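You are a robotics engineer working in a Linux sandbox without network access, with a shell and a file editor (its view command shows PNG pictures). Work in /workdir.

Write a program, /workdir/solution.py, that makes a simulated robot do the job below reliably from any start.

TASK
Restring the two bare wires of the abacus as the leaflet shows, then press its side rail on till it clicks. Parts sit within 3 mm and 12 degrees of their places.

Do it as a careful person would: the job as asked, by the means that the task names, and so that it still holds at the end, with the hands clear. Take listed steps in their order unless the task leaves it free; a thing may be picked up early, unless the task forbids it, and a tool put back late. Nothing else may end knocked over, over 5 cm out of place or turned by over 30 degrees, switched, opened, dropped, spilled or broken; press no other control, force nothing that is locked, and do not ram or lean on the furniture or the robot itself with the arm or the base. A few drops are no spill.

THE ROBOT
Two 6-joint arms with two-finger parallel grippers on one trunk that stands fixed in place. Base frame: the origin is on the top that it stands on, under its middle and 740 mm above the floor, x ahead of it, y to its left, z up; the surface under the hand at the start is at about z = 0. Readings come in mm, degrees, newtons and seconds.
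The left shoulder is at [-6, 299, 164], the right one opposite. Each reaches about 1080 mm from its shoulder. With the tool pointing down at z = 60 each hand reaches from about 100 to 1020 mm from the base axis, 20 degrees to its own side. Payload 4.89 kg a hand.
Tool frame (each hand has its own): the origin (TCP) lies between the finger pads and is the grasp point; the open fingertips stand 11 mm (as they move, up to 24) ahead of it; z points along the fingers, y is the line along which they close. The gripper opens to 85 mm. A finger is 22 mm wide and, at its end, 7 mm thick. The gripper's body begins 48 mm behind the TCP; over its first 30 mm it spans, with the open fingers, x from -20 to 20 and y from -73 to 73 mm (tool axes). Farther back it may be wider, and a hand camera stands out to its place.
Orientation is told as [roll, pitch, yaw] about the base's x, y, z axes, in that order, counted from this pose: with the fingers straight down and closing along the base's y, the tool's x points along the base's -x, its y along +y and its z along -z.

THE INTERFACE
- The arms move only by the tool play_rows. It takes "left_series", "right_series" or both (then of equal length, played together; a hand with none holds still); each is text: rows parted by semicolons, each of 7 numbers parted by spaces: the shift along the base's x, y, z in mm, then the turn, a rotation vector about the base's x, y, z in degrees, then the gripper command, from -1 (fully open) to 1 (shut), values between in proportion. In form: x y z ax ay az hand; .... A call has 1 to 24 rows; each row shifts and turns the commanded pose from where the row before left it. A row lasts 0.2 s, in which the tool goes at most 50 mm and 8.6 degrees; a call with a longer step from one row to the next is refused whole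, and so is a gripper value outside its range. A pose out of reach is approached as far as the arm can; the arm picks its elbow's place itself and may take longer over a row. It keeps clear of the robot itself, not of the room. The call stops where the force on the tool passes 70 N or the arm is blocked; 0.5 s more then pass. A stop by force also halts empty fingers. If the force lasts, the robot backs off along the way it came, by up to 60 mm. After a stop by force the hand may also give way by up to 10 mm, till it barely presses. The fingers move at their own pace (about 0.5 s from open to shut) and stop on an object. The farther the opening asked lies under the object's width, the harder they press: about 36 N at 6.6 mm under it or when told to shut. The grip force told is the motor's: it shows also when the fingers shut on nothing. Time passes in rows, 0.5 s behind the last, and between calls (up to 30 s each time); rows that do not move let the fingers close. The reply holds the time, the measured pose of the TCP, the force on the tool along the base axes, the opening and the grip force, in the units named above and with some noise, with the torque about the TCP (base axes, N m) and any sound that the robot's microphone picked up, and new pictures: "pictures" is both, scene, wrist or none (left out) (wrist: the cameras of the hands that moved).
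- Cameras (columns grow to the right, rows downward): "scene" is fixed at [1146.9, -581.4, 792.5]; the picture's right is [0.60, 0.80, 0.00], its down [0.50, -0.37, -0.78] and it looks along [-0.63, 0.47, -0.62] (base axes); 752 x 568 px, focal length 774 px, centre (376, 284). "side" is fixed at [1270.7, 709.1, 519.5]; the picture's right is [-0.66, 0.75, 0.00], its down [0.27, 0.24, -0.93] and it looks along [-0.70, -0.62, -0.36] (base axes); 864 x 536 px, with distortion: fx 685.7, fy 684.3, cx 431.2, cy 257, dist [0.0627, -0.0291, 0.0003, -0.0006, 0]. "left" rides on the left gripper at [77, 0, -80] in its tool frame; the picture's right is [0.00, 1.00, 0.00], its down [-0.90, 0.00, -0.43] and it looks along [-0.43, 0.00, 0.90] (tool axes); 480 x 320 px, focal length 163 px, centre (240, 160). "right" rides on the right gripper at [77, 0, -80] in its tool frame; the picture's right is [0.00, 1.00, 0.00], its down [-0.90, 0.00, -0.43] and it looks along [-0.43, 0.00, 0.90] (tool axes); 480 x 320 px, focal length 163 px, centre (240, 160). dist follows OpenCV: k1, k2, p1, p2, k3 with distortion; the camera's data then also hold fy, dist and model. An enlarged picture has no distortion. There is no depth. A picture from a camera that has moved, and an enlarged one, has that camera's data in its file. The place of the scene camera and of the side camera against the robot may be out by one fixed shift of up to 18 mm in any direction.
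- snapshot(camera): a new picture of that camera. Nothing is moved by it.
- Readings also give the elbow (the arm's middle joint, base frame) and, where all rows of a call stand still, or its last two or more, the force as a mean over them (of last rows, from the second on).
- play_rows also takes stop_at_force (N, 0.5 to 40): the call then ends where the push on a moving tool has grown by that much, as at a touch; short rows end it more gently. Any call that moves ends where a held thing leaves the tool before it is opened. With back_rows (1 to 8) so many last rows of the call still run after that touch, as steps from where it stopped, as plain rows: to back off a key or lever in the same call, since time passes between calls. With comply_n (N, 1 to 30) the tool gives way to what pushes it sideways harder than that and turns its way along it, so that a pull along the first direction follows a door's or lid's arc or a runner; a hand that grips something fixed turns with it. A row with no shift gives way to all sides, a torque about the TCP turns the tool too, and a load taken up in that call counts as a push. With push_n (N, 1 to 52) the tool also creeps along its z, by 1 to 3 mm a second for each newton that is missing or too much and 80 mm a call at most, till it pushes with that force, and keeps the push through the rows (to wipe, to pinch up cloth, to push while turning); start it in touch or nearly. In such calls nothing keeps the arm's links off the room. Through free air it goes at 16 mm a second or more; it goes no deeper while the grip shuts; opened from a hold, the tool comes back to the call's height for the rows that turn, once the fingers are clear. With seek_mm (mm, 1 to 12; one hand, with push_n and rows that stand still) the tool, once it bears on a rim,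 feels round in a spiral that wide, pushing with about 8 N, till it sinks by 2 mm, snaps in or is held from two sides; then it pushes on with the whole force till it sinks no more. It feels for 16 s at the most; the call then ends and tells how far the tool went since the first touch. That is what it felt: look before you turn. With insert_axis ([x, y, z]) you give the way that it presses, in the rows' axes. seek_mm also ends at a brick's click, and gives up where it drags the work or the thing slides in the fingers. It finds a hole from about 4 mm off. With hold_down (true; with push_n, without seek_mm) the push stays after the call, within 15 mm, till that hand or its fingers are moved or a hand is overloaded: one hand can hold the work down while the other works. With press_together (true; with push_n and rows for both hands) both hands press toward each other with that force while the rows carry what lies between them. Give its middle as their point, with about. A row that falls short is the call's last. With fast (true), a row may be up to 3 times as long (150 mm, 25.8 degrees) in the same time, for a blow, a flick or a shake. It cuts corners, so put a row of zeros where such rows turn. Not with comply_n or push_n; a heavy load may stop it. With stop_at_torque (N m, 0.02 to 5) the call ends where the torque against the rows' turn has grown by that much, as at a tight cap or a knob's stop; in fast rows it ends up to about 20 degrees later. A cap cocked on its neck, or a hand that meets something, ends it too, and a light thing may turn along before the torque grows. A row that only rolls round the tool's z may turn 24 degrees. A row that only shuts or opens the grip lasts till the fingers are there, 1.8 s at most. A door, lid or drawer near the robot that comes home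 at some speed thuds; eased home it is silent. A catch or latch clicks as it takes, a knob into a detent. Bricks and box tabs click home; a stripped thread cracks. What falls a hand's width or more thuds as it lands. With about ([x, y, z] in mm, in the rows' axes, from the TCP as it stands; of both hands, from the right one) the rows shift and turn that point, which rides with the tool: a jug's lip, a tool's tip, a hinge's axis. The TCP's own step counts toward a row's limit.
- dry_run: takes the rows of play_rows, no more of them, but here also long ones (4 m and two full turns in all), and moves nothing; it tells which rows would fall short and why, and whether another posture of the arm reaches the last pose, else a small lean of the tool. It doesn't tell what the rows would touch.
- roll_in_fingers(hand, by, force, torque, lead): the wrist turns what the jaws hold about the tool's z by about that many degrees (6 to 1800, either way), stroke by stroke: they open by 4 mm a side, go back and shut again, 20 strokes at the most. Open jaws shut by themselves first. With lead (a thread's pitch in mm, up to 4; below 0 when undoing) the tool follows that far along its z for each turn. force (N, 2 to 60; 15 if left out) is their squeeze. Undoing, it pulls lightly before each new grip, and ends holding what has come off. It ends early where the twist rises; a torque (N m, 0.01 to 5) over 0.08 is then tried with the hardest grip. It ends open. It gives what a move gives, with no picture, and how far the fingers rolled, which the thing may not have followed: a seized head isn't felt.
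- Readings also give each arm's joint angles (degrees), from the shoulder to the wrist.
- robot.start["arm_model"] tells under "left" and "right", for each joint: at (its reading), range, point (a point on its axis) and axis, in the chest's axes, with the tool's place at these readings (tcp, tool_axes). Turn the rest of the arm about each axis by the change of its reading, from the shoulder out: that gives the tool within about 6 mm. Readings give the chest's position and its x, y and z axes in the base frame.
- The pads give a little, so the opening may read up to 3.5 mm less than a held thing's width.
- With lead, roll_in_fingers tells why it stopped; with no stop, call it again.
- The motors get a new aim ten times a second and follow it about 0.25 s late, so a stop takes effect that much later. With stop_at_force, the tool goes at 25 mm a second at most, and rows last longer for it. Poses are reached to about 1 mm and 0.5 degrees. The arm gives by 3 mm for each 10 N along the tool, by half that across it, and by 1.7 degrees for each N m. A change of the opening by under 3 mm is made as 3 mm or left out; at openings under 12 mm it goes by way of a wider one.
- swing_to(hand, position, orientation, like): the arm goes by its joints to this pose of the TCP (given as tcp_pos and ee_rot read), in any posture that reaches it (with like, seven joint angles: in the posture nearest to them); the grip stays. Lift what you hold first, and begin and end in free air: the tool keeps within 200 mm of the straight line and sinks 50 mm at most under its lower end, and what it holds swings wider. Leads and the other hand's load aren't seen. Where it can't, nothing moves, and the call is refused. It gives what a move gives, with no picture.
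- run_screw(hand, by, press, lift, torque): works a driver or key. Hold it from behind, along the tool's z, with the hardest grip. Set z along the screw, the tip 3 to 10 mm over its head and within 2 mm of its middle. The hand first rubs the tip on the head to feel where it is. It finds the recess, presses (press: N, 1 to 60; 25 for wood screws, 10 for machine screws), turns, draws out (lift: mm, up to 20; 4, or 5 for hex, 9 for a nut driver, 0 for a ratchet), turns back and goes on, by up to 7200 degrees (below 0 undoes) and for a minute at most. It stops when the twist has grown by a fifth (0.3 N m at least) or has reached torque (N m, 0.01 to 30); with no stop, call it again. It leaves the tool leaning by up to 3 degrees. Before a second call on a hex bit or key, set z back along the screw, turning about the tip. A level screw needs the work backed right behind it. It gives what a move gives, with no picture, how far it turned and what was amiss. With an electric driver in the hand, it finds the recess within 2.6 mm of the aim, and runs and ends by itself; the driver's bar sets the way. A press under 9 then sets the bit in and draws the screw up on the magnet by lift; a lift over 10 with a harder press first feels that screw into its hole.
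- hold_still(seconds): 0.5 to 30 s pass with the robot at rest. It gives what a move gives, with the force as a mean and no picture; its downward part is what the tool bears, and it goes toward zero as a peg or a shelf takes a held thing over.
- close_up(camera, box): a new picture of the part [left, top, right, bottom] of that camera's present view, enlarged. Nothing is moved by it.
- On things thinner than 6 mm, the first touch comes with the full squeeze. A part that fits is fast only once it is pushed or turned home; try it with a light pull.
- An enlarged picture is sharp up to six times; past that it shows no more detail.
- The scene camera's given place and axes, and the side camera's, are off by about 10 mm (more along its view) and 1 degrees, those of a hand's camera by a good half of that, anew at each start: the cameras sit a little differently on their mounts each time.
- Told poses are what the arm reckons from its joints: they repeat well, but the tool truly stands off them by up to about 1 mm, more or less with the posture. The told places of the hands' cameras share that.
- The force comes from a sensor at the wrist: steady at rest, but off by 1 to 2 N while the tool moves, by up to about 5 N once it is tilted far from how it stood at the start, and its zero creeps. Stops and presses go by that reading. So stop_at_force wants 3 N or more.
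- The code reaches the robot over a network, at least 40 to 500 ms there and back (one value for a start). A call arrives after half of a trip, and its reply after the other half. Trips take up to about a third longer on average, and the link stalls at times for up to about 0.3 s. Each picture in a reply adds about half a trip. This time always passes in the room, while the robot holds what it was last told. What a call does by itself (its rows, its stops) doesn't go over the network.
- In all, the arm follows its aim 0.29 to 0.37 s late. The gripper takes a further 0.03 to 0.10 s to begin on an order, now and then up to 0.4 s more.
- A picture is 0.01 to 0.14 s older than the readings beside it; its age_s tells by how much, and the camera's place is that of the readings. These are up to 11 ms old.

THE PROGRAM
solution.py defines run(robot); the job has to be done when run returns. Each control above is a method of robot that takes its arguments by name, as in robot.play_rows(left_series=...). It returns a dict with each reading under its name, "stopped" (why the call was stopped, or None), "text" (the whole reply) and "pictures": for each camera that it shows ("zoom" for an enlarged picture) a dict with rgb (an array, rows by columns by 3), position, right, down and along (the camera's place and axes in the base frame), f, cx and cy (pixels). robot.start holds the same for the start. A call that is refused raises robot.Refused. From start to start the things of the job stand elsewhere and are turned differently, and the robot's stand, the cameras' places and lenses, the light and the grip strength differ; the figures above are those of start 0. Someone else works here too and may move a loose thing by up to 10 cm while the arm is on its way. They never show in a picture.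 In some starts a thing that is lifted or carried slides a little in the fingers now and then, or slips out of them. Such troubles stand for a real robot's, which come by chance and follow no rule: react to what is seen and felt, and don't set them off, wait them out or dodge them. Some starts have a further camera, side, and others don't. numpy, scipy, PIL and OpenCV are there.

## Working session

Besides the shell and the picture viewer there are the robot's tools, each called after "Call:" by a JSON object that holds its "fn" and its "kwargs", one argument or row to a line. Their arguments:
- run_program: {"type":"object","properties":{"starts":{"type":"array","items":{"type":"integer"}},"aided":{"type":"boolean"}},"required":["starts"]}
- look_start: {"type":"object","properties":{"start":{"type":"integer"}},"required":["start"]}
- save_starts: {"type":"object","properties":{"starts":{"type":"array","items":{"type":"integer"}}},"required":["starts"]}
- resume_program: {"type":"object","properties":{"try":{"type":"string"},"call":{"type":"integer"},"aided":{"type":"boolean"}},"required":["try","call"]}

Start 0 reads:
clock: 0.0
left_tcp_pos: [473.0, 42.2, 403.7]
left_ee_rot: [0.0, 0.0, 0.1]
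left_ft_force: [0.0, 0.0, 0.0]
left_moment: [0.0, 0.0, 0.0]
left_width: 85.2
left_grip_force: 0.1
left_joint angles: [28.6, 7.6, 0.0, 73.5, 81.1, 90.0, 28.6]
left_elbow: [105.8, 387.0, 584.9]
right_tcp_pos: [470.2, -442.1, 396.9]
right_ee_rot: [0.0, 0.0, 0.0]
right_ft_force: [0.0, 0.0, 0.0]
right_moment: [0.0, 0.0, 0.0]
right_width: 85.2
right_grip_force: 0.1
right_joint angles: [-22.2, -13.5, 0.0, 94.5, 81.0, 90.0, -22.2]
right_elbow: [-28.9, -376.0, 577.1]
chest position: [0.2, -0.2, 164.0]
chest axes: [[1.0, 0.0004, 0.0], [-0.0004, 1.0, 0.0], [0.0, 0.0, 1.0]]
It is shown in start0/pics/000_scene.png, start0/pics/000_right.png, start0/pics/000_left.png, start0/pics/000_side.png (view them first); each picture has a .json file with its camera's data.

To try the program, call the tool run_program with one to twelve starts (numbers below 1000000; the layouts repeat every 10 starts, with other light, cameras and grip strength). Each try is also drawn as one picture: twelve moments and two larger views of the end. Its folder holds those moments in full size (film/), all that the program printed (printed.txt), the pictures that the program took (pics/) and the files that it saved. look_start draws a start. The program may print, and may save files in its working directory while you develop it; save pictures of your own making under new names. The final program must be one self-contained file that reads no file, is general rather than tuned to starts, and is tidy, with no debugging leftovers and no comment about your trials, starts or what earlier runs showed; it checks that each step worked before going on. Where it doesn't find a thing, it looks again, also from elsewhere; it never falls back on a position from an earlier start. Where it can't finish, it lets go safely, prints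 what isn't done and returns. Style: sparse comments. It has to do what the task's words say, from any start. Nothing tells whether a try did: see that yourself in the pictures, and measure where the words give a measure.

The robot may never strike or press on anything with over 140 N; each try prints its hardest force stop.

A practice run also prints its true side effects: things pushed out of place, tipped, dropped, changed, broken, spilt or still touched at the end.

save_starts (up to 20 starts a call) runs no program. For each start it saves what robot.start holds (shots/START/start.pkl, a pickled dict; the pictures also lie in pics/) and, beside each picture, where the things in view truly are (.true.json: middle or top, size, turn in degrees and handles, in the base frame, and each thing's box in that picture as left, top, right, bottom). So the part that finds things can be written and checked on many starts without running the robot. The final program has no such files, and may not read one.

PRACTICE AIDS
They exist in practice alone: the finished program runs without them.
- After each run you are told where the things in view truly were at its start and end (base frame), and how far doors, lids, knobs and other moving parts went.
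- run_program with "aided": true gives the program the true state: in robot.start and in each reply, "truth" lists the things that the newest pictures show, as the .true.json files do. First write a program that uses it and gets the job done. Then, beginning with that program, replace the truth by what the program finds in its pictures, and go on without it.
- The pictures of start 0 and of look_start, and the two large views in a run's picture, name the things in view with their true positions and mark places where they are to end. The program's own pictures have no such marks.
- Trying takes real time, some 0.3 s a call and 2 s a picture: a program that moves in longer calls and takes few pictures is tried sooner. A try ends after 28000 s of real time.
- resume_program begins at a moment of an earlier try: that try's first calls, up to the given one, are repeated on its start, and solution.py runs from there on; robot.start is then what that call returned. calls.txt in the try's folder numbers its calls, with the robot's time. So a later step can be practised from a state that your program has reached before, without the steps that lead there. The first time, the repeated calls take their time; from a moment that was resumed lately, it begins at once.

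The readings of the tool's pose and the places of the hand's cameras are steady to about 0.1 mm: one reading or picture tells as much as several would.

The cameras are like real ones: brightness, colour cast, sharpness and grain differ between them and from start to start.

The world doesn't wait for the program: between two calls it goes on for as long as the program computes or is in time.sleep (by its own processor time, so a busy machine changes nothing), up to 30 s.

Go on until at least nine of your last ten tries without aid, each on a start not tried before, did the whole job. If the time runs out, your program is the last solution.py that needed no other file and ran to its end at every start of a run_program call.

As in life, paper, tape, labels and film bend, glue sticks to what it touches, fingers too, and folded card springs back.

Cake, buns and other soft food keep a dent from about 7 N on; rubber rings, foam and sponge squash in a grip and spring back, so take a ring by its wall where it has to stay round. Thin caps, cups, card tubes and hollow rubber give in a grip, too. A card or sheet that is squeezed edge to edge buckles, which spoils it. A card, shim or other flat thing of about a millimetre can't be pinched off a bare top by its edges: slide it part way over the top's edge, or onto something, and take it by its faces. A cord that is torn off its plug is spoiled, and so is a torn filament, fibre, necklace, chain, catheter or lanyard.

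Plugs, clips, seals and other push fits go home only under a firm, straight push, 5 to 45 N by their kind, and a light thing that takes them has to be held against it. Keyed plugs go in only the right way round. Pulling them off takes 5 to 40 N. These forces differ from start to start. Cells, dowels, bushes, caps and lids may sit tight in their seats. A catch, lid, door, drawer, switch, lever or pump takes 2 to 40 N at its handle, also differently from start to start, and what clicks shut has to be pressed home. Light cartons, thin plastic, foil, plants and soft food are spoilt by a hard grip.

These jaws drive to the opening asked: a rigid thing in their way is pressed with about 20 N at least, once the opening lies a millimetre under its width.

```bash
cd /workdir; ls -laR . | head -50; cat start0/pics/*.json; nproc; free -g; python3 -V; pip list 2>/dev/null | head -50
```

```text
.:
total 16
drwxr-xr-x  4 agent agent 4096 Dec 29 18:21 .
drwxr-xr-x 22 root  root  4096 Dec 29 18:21 ..
drwxr-xr-x  2 agent agent 4096 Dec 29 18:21 pics
drwxr-xr-x  3 agent agent 4096 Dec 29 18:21 start0

./pics:
total 8
drwxr-xr-x 2 agent agent 4096 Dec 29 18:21 .
drwxr-xr-x 4 agent agent 4096 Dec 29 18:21 ..

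./start0:
total 12
drwxr-xr-x 3 agent agent 4096 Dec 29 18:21 .
drwxr-xr-x 4 agent agent 4096 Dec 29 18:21 ..
drwxr-xr-x 2 agent agent 4096 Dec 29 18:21 pics

./start0/pics:
total 1844
drwxr-xr-x 2 agent agent   4096 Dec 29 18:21 .
drwxr-xr-x 3 agent agent   4096 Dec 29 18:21 ..
-rw-r--r-- 1 agent agent    193 Jan  1  1970 000_left.json
-rw-r--r-- 1 agent agent 229888 Jan  1  1970 000_left.png
-rw-r--r-- 1 agent agent    192 Jan  1  1970 000_right.json
-rw-r--r-- 1 agent agent 236649 Jan  1  1970 000_right.png
-rw-r--r-- 1 agent agent    195 Jan  1  1970 000_scene.json
-rw-r--r-- 1 agent agent 598108 Jan  1  1970 000_scene.png
-rw-r--r-- 1 agent agent    273 Jan  1  1970 000_side.json
-rw-r--r-- 1 agent agent 789949 Jan  1  1970 000_side.png
{"position": [396.8, 42.3, 484.3], "right": [-0.0022, 1.0, -0.0012], "down": [0.9024, 0.0024, 0.4309], "along": [0.4309, -0.0001, -0.9024], "f": 163.0, "cx": 240.0, "cy": 160.0, "age_s": 0.041}{"position": [393.2, -442.4, 478.1], "right": [-0.0019, 1.0, -0.001], "down": [0.9023, 0.0022, 0.431], "along": [0.431, -0.0001, -0.9023], "f": 163.0, "cx": 240.0, "cy": 160.0, "age_s": 0.047}{"position": [1146.9, -581.4, 792.5], "right": [0.602, 0.7985, 0.0], "down": [0.4952, -0.3733, -0.7845], "along": [-0.6264, 0.4723, -0.6201], "f": 773.9, "cx": 376.0, "cy": 284.0, "age_s": 0.121}{"position": [1270.7, 709.1, 519.5], "right": [-0.663, 0.7486, 0.0], "down": [0.2681, 0.2375, -0.9337], "along": [-0.6989, -0.619, -0.3582], "f": 685.7, "cx": 431.2, "cy": 257.0, "fy": 684.3, "dist": [0.0627, -0.0291, 0.0003, -0.0006, 0], "model": "radial", "age_s": 0.109}2
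               total        used        free      shared  buff/cache   available
Mem:               3           0           3           0           0           3
Swap:              0           0           0
Python 3.13.15
```

View /workdir/start0/pics/000_scene.png

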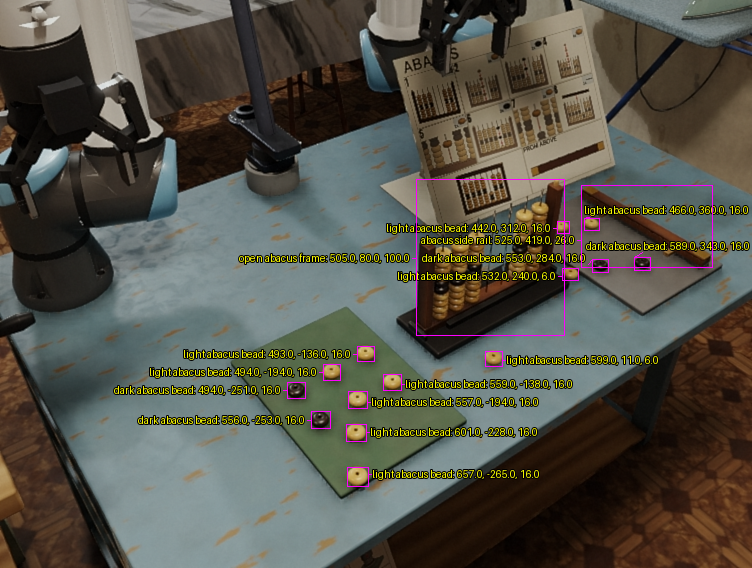

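View /workdir/start0/pics/000_right.png

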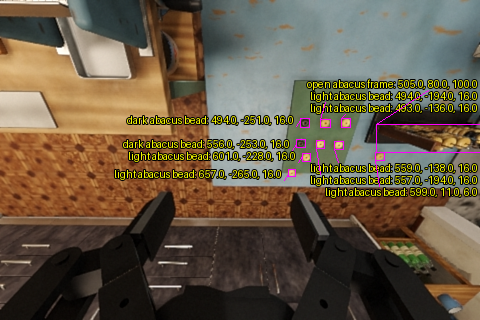

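View /workdir/start0/pics/000_left.png

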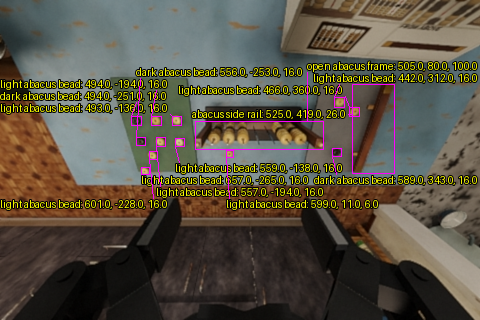

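View /workdir/start0/pics/000_side.png

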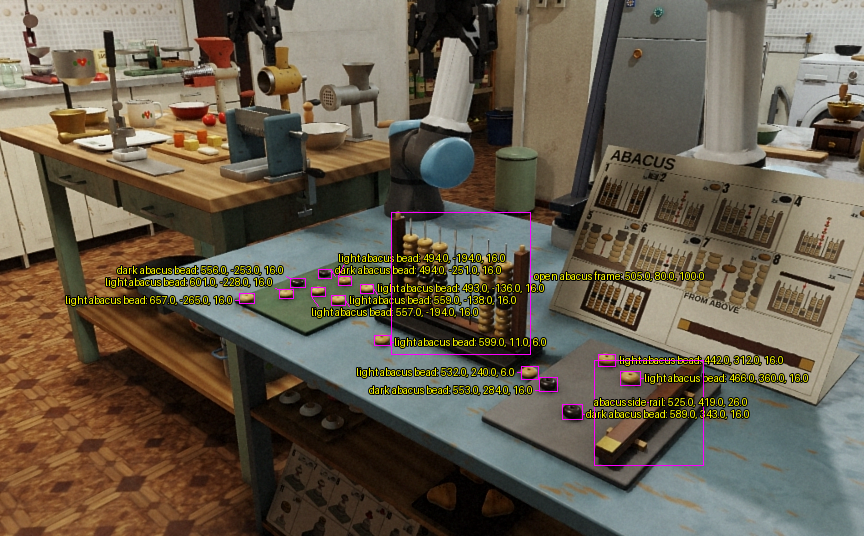

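Call:
{"fn": "save_starts", "kwargs": {
  "starts": [0,1,2,3,4,5,6,7,8,9,10,11,12,13,14,15,16,17,18,19]
}}

```text
shots/0: start.pkl, pics/000_scene.true.json, pics/000_right.true.json, pics/000_left.true.json, pics/000_side.true.json
shots/1: start.pkl, pics/000_scene.true.json, pics/000_right.true.json, pics/000_left.true.json, pics/000_side.true.json
shots/2: start.pkl, pics/000_scene.true.json, pics/000_right.true.json, pics/000_left.true.json, pics/000_side.true.json
shots/3: start.pkl, pics/000_scene.true.json, pics/000_right.true.json, pics/000_left.true.json, pics/000_side.true.json
shots/4: start.pkl, pics/000_scene.true.json, pics/000_right.true.json, pics/000_left.true.json, pics/000_side.true.json
shots/5: start.pkl, pics/000_scene.true.json, pics/000_right.true.json, pics/000_left.true.json, pics/000_side.true.json
shots/6: start.pkl, pics/000_scene.true.json, pics/000_right.true.json, pics/000_left.true.json, pics/000_side.true.json
shots/7: start.pkl, pics/000_scene.true.json, pics/000_right.true.json, pics/000_left.true.json, pics/000_side.true.json
shots/8: start.pkl, pics/000_scene.true.json, pics/000_right.true.json, pics/000_left.true.json, pics/000_side.true.json
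shots/9: start.pkl, pics/000_scene.true.json, pics/000_right.true.json, pics/000_left.true.json, pics/000_side.true.json
shots/10: start.pkl, pics/000_scene.true.json, pics/000_right.true.json, pics/000_left.true.json, pics/000_side.true.json
shots/11: start.pkl, pics/000_scene.true.json, pics/000_right.true.json, pics/000_left.true.json, pics/000_side.true.json
shots/12: start.pkl, pics/000_scene.true.json, pics/000_right.true.json, pics/000_left.true.json, pics/000_side.true.json
shots/13: start.pkl, pics/000_scene.true.json, pics/000_right.true.json, pics/000_left.true.json, pics/000_side.true.json
shots/14: start.pkl, pics/000_scene.true.json, pics/000_right.true.json, pics/000_left.true.json, pics/000_side.true.json
shots/15: start.pkl, pics/000_scene.true.json, pics/000_right.true.json, pics/000_left.true.json, pics/000_side.true.json
shots/16: start.pkl, pics/000_scene.true.json, pics/000_right.true.json, pics/000_left.true.json, pics/000_side.true.json
shots/17: start.pkl, pics/000_scene.true.json, pics/000_right.true.json, pics/000_left.true.json, pics/000_side.true.json
shots/18: start.pkl, pics/000_scene.true.json, pics/000_right.true.json, pics/000_left.true.json, pics/000_side.true.json
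shots/19: start.pkl, pics/000_scene.true.json, pics/000_right.true.json, pics/000_left.true.json, pics/000_side.true.json
```

```bash
cd /workdir; ls shots/0 shots/0/pics; cat shots/0/pics/000_scene.true.json; echo; python3 -c "
import pickle,pprint
s=pickle.load(open('shots/0/start.pkl','rb'))
for k,v in s.items():
    if k=='pictures':
        for c,p in v.items(): print(c,{a:(b if a!='rgb' else b.shape) for a,b in p.items()})
    else: print(k,repr(v))
import numpy,scipy,cv2,PIL
print(numpy.__version__,scipy.__version__,cv2.__version__,PIL.__version__)
"; python3 -c "import matplotlib" ; python3 -c "import torch"; python3 -c "import sklearn"; which gcc g++ cc
```

```text
shots/0:
pics
start.pkl

shots/0/pics:
000_left.json
000_left.png
000_left.true.json
000_right.json
000_right.png
000_right.true.json
000_scene.json
000_scene.png
000_scene.true.json
000_side.json
000_side.png
000_side.true.json
{"time_s": 0.0, "things": [{"name": "light abacus bead", "centre": [493.0, -136.0, 16.0], "size": [24.0, 24.0, 12.0], "yaw": 90.0, "tilt": 0, "foot_top_z": [10.0, 22.0], "box": [357, 346, 374, 361]}, {"name": "light abacus bead", "centre": [559.0, -138.0, 16.0], "size": [24.0, 24.0, 12.0], "yaw": 90.0, "tilt": 0, "foot_top_z": [10.0, 22.0], "box": [383, 374, 401, 390]}, {"name": "light abacus bead", "centre": [466.0, 360.0, 16.0], "size": [24.0, 24.0, 12.0], "yaw": 53.0, "tilt": 0, "foot_top_z": [10.0, 22.0], "box": [584, 218, 599, 230]}, {"name": "light abacus bead", "centre": [657.0, -265.0, 16.0], "size": [24.0, 24.0, 12.0], "yaw": 150.0, "tilt": 0, "foot_top_z": [10.0, 22.0], "box": [347, 467, 368, 486]}, {"name": "dark abacus bead", "centre": [494.0, -251.0, 16.0], "size": [24.0, 24.0, 12.0], "yaw": 90.0, "tilt": 0, "foot_top_z": [10.0, 22.0], "box": [287, 382, 305, 398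]}, {"name": "dark abacus bead", "centre": [553.0, 284.0, 16.0], "size": [24.0, 24.0, 12.0], "yaw": 90.0, "tilt": 0, "foot_top_z": [10.0, 22.0], "box": [592, 259, 608, 272]}, {"name": "light abacus bead", "centre": [557.0, -194.0, 16.0], "size": [24.0, 24.0, 12.0], "yaw": 90.0, "tilt": 0, "foot_top_z": [10.0, 22.0], "box": [348, 391, 367, 408]}, {"name": "light abacus bead", "centre": [599.0, 11.0, 6.0], "size": [24.0, 24.0, 12.0], "yaw": -5.0, "tilt": 0, "foot_top_z": [0.0, 12.0], "box": [485, 351, 502, 366]}, {"name": "light abacus bead", "centre": [532.0, 240.0, 6.0], "size": [24.0, 24.0, 12.0], "yaw": 113.0, "tilt": 0, "foot_top_z": [0.0, 12.0], "box": [562, 268, 578, 280]}, {"name": "light abacus bead", "centre": [494.0, -194.0, 16.0], "size": [24.0, 24.0, 12.0], "yaw": 90.0, "tilt": 0, "foot_top_z": [10.0, 22.0], "box": [323, 364, 340, 380]}, {"name": "light abacus bead", "centre": [601.0, -228.0, 16.0], "size": [24.0, 24.0, 12.0], "yaw": -33.0, "tilt": 0, "foot_top_z": [10.0, 22.0], "box": [346, 424, 366, 441]}, {"name": "dark abacus bead", "centre": [589.0, 343.0, 16.0], "size": [24.0, 24.0, 12.0], "yaw": 90.0, "tilt": 0, "foot_top_z": [10.0, 22.0], "box": [634, 257, 650, 270]}, {"name": "dark abacus bead", "centre": [556.0, -253.0, 16.0], "size": [24.0, 24.0, 12.0], "yaw": 90.0, "tilt": 0, "foot_top_z": [10.0, 22.0], "box": [311, 411, 330, 428]}, {"name": "light abacus bead", "centre": [442.0, 312.0, 16.0], "size": [24.0, 24.0, 12.0], "yaw": -67.0, "tilt": 0, "foot_top_z": [10.0, 22.0], "box": [557, 221, 569, 233]}, {"name": "abacus side rail", "centre": [525.0, 419.0, 26.0], "size": [256.0, 22.0, 15.0], "yaw": -180.0, "tilt": 0, "foot_top_z": [18.0, 33.0], "box": [581, 185, 712, 267]}, {"name": "open abacus frame", "centre": [505.0, 80.0, 100.0], "size": [256.0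, 24.0, 167.0], "yaw": 90.0, "tilt": 0, "foot_top_z": [16.0, 183.0], "box": [416, 179, 564, 335]}]}
stopped None
text 'clock: 0.0\nleft_tcp_pos: [473.0, 42.2, 403.7]\nleft_ee_rot: [0.0, 0.0, 0.1]\nleft_ft_force: [0.0, 0.0, 0.0]\nleft_moment: [0.0, 0.0, 0.0]\nleft_width: 85.2\nleft_grip_force: 0.1\nleft_joint angles: [28.6, 7.6, 0.0, 73.5, 81.1, 90.0, 28.6]\nleft_elbow: [105.8, 387.0, 584.9]\nright_tcp_pos: [470.2, -442.1, 396.9]\nright_ee_rot: [0.0, 0.0, 0.0]\nright_ft_force: [0.0, 0.0, 0.0]\nright_moment: [0.0, 0.0, 0.0]\nright_width: 85.2\nright_grip_force: 0.1\nright_joint angles: [-22.2, -13.5, 0.0, 94.5, 81.0, 90.0, -22.2]\nright_elbow: [-28.9, -376.0, 577.1]\nchest position: [0.2, -0.2, 164.0]\nchest axes: [[1.0, 0.0004, 0.0], [-0.0004, 1.0, 0.0], [0.0, 0.0, 1.0]]'
clock 0.0
left_tcp_pos [473.0, 42.2, 403.7]
left_ee_rot [0.0, 0.0, 0.1]
left_ft_force [0.0, 0.0, 0.0]
left_moment [0.0, 0.0, 0.0]
left_width 85.2
left_grip_force 0.1
left_joint angles [28.6, 7.6, 0.0, 73.5, 81.1, 90.0, 28.6]
left_elbow [105.8, 387.0, 584.9]
right_tcp_pos [470.2, -442.1, 396.9]
right_ee_rot [0.0, 0.0, 0.0]
right_ft_force [0.0, 0.0, 0.0]
right_moment [0.0, 0.0, 0.0]
right_width 85.2
right_grip_force 0.1
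right_joint angles [-22.2, -13.5, 0.0, 94.5, 81.0, 90.0, -22.2]
right_elbow [-28.9, -376.0, 577.1]
chest position [0.2, -0.2, 164.0]
chest axes [[1.0, 0.0004, 0.0], [-0.0004, 1.0, 0.0], [0.0, 0.0, 1.0]]
scene {'position': array([1146.9, -581.4,  792.5]), 'right': array([0.602 , 0.7985, 0.    ]), 'down': array([ 0.4952, -0.3733, -0.7845]), 'along': array([-0.6264,  0.4723, -0.6201]), 'f': 773.9, 'cx': 376.0, 'cy': 284.0, 'age_s': 0.121, 'rgb': (568, 752, 3)}
right {'position': array([ 393.2, -442.4,  478.1]), 'right': array([-0.0019,  1.    , -0.001 ]), 'down': array([0.9023, 0.0022, 0.431 ]), 'along': array([ 4.310e-01, -1.000e-04, -9.023e-01]), 'f': 163.0, 'cx': 240.0, 'cy': 160.0, 'age_s': 0.047, 'rgb': (320, 480, 3)}
left {'position': array([396.8,  42.3, 484.3]), 'right': array([-0.0022,  1.    , -0.0012]), 'down': array([0.9024, 0.0024, 0.4309]), 'along': array([ 4.309e-01, -1.000e-04, -9.024e-01]), 'f': 163.0, 'cx': 240.0, 'cy': 160.0, 'age_s': 0.041, 'rgb': (320, 480, 3)}
side {'position': array([1270.7,  709.1,  519.5]), 'right': array([-0.663 ,  0.7486,  0.    ]), 'down': array([ 0.2681,  0.2375, -0.9337]), 'along': array([-0.6989, -0.619 , -0.3582]), 'f': 685.7, 'cx': 431.2, 'cy': 257.0, 'fy': 684.3, 'dist': array([ 0.0627, -0.0291,  0.0003, -0.0006,  0.    ]), 'model': 'radial', 'age_s': 0.109, 'rgb': (536, 864, 3)}
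arm_model {'left': {'at': [28.6, 7.59, 0.0, 73.52, 81.13, 89.99, 28.63], 'range': [[-170.0, 170.0], [-95.0, 112.0], [0.0, 0.0], [2.0, 164.0], [-66.0, 273.0], [-170.0, 170.0], [-175.0, 175.0]], 'point': [[60.0, 420.0, 0.0], [-6.1, 298.8, 0.0], [-6.1, 298.8, 0.0], [105.9, 387.0, 421.3], [446.0, 201.6, 481.9], [385.2, 90.1, 481.9], [473.0, 42.2, 382.0]], 'axis': [[0.0, 0.0, -1.0], [0.4787, 0.878, 0.0], [0.0, 0.0, 0.0], [0.4787, 0.878, 0.0], [-0.4787, -0.878, 0.0], [0.878, -0.4787, 0.0004], [-0.0003, 0.0004, 1.0]], 'slides': [False, False, False, False, False, False, False], 'tcp': [473.0, 42.2, 239.9], 'tool_axes': [[-1.0, -0.0006, -0.0003], [-0.0006, 1.0, -0.0004], [0.0003, -0.0004, -1.0]]}, 'right': {'at': [-22.19, -13.5, 0.0, 94.47, 80.99, 90.0, -22.22], 'range': [[-170.0, 170.0], [-95.0, 112.0], [0.0, 0.0], [2.0, 164.0], [-66.0, 273.0], [-170.0, 170.0], [-175.0, 175.0]], 'point': [[60.0, -420.0, 0.0], [112.1, -292.2, 0.0], [112.1, -292.2, 0.0], [-29.2, -376.1, 413.3], [329.3, -522.3, 474.8], [377.2, -404.7, 474.8], [469.9, -442.5, 374.9]], 'axis': [[0.0, 0.0, 1.0], [0.3777, 0.9259, 0.0], [0.0, 0.0, 0.0], [0.3777, 0.9259, 0.0], [-0.3777, -0.9259, 0.0], [-0.9259, 0.3777, -0.0004], [0.0004, -0.0001, -1.0]], 'slides': [False, False, False, False, False, False, False], 'tcp': [469.9, -442.5, 232.8], 'tool_axes': [[-1.0, -0.0005, -0.0004], [-0.0005, 1.0, -0.0001], [0.0004, -0.0001, -1.0]]}}
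2.3.5 1.16.1 4.12.0 12.3.0Traceback (most recent call last):
  File "<string>", line 1, in <module>
    import matplotlib
ModuleNotFoundError: No module named 'matplotlib'
Traceback (most recent call last):
  File "<string>", line 1, in <module>
    import torch
ModuleNotFoundError: No module named 'torch'
Traceback (most recent call last):
  File "<string>", line 1, in <module>
    import sklearn
ModuleNotFoundError: No module named 'sklearn'
which: no gcc in (/usr/local/sbin:/usr/local/bin:/usr/sbin:/usr/bin:/sbin:/bin)
which: no g++ in (/usr/local/sbin:/usr/local/bin:/usr/sbin:/usr/bin:/sbin:/bin)
which: no cc in (/usr/local/sbin:/usr/local/bin:/usr/sbin:/usr/bin:/sbin:/bin)
```

```bash
cd /workdir; mkdir -p v; python3 -c "
import cv2,numpy as np
for g in range(3):
    ims=[cv2.imread(f'shots/{i}/pics/000_scene.png') for i in range(g*4,g*4+4)]
    print([i.shape for i in ims])
    ims=[cv2.resize(i,(752,568)) for i in ims]
    cv2.imwrite(f'v/scenes{g}.png',np.vstack([np.hstack(ims[:2]),np.hstack(ims[2:])]))
"
```

```text
[(568, 752, 3), (568, 752, 3), (568, 752, 3), (568, 752, 3)]
[(568, 752, 3), (568, 752, 3), (568, 752, 3), (568, 752, 3)]
[(568, 752, 3), (568, 752, 3), (568, 752, 3), (568, 752, 3)]
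```

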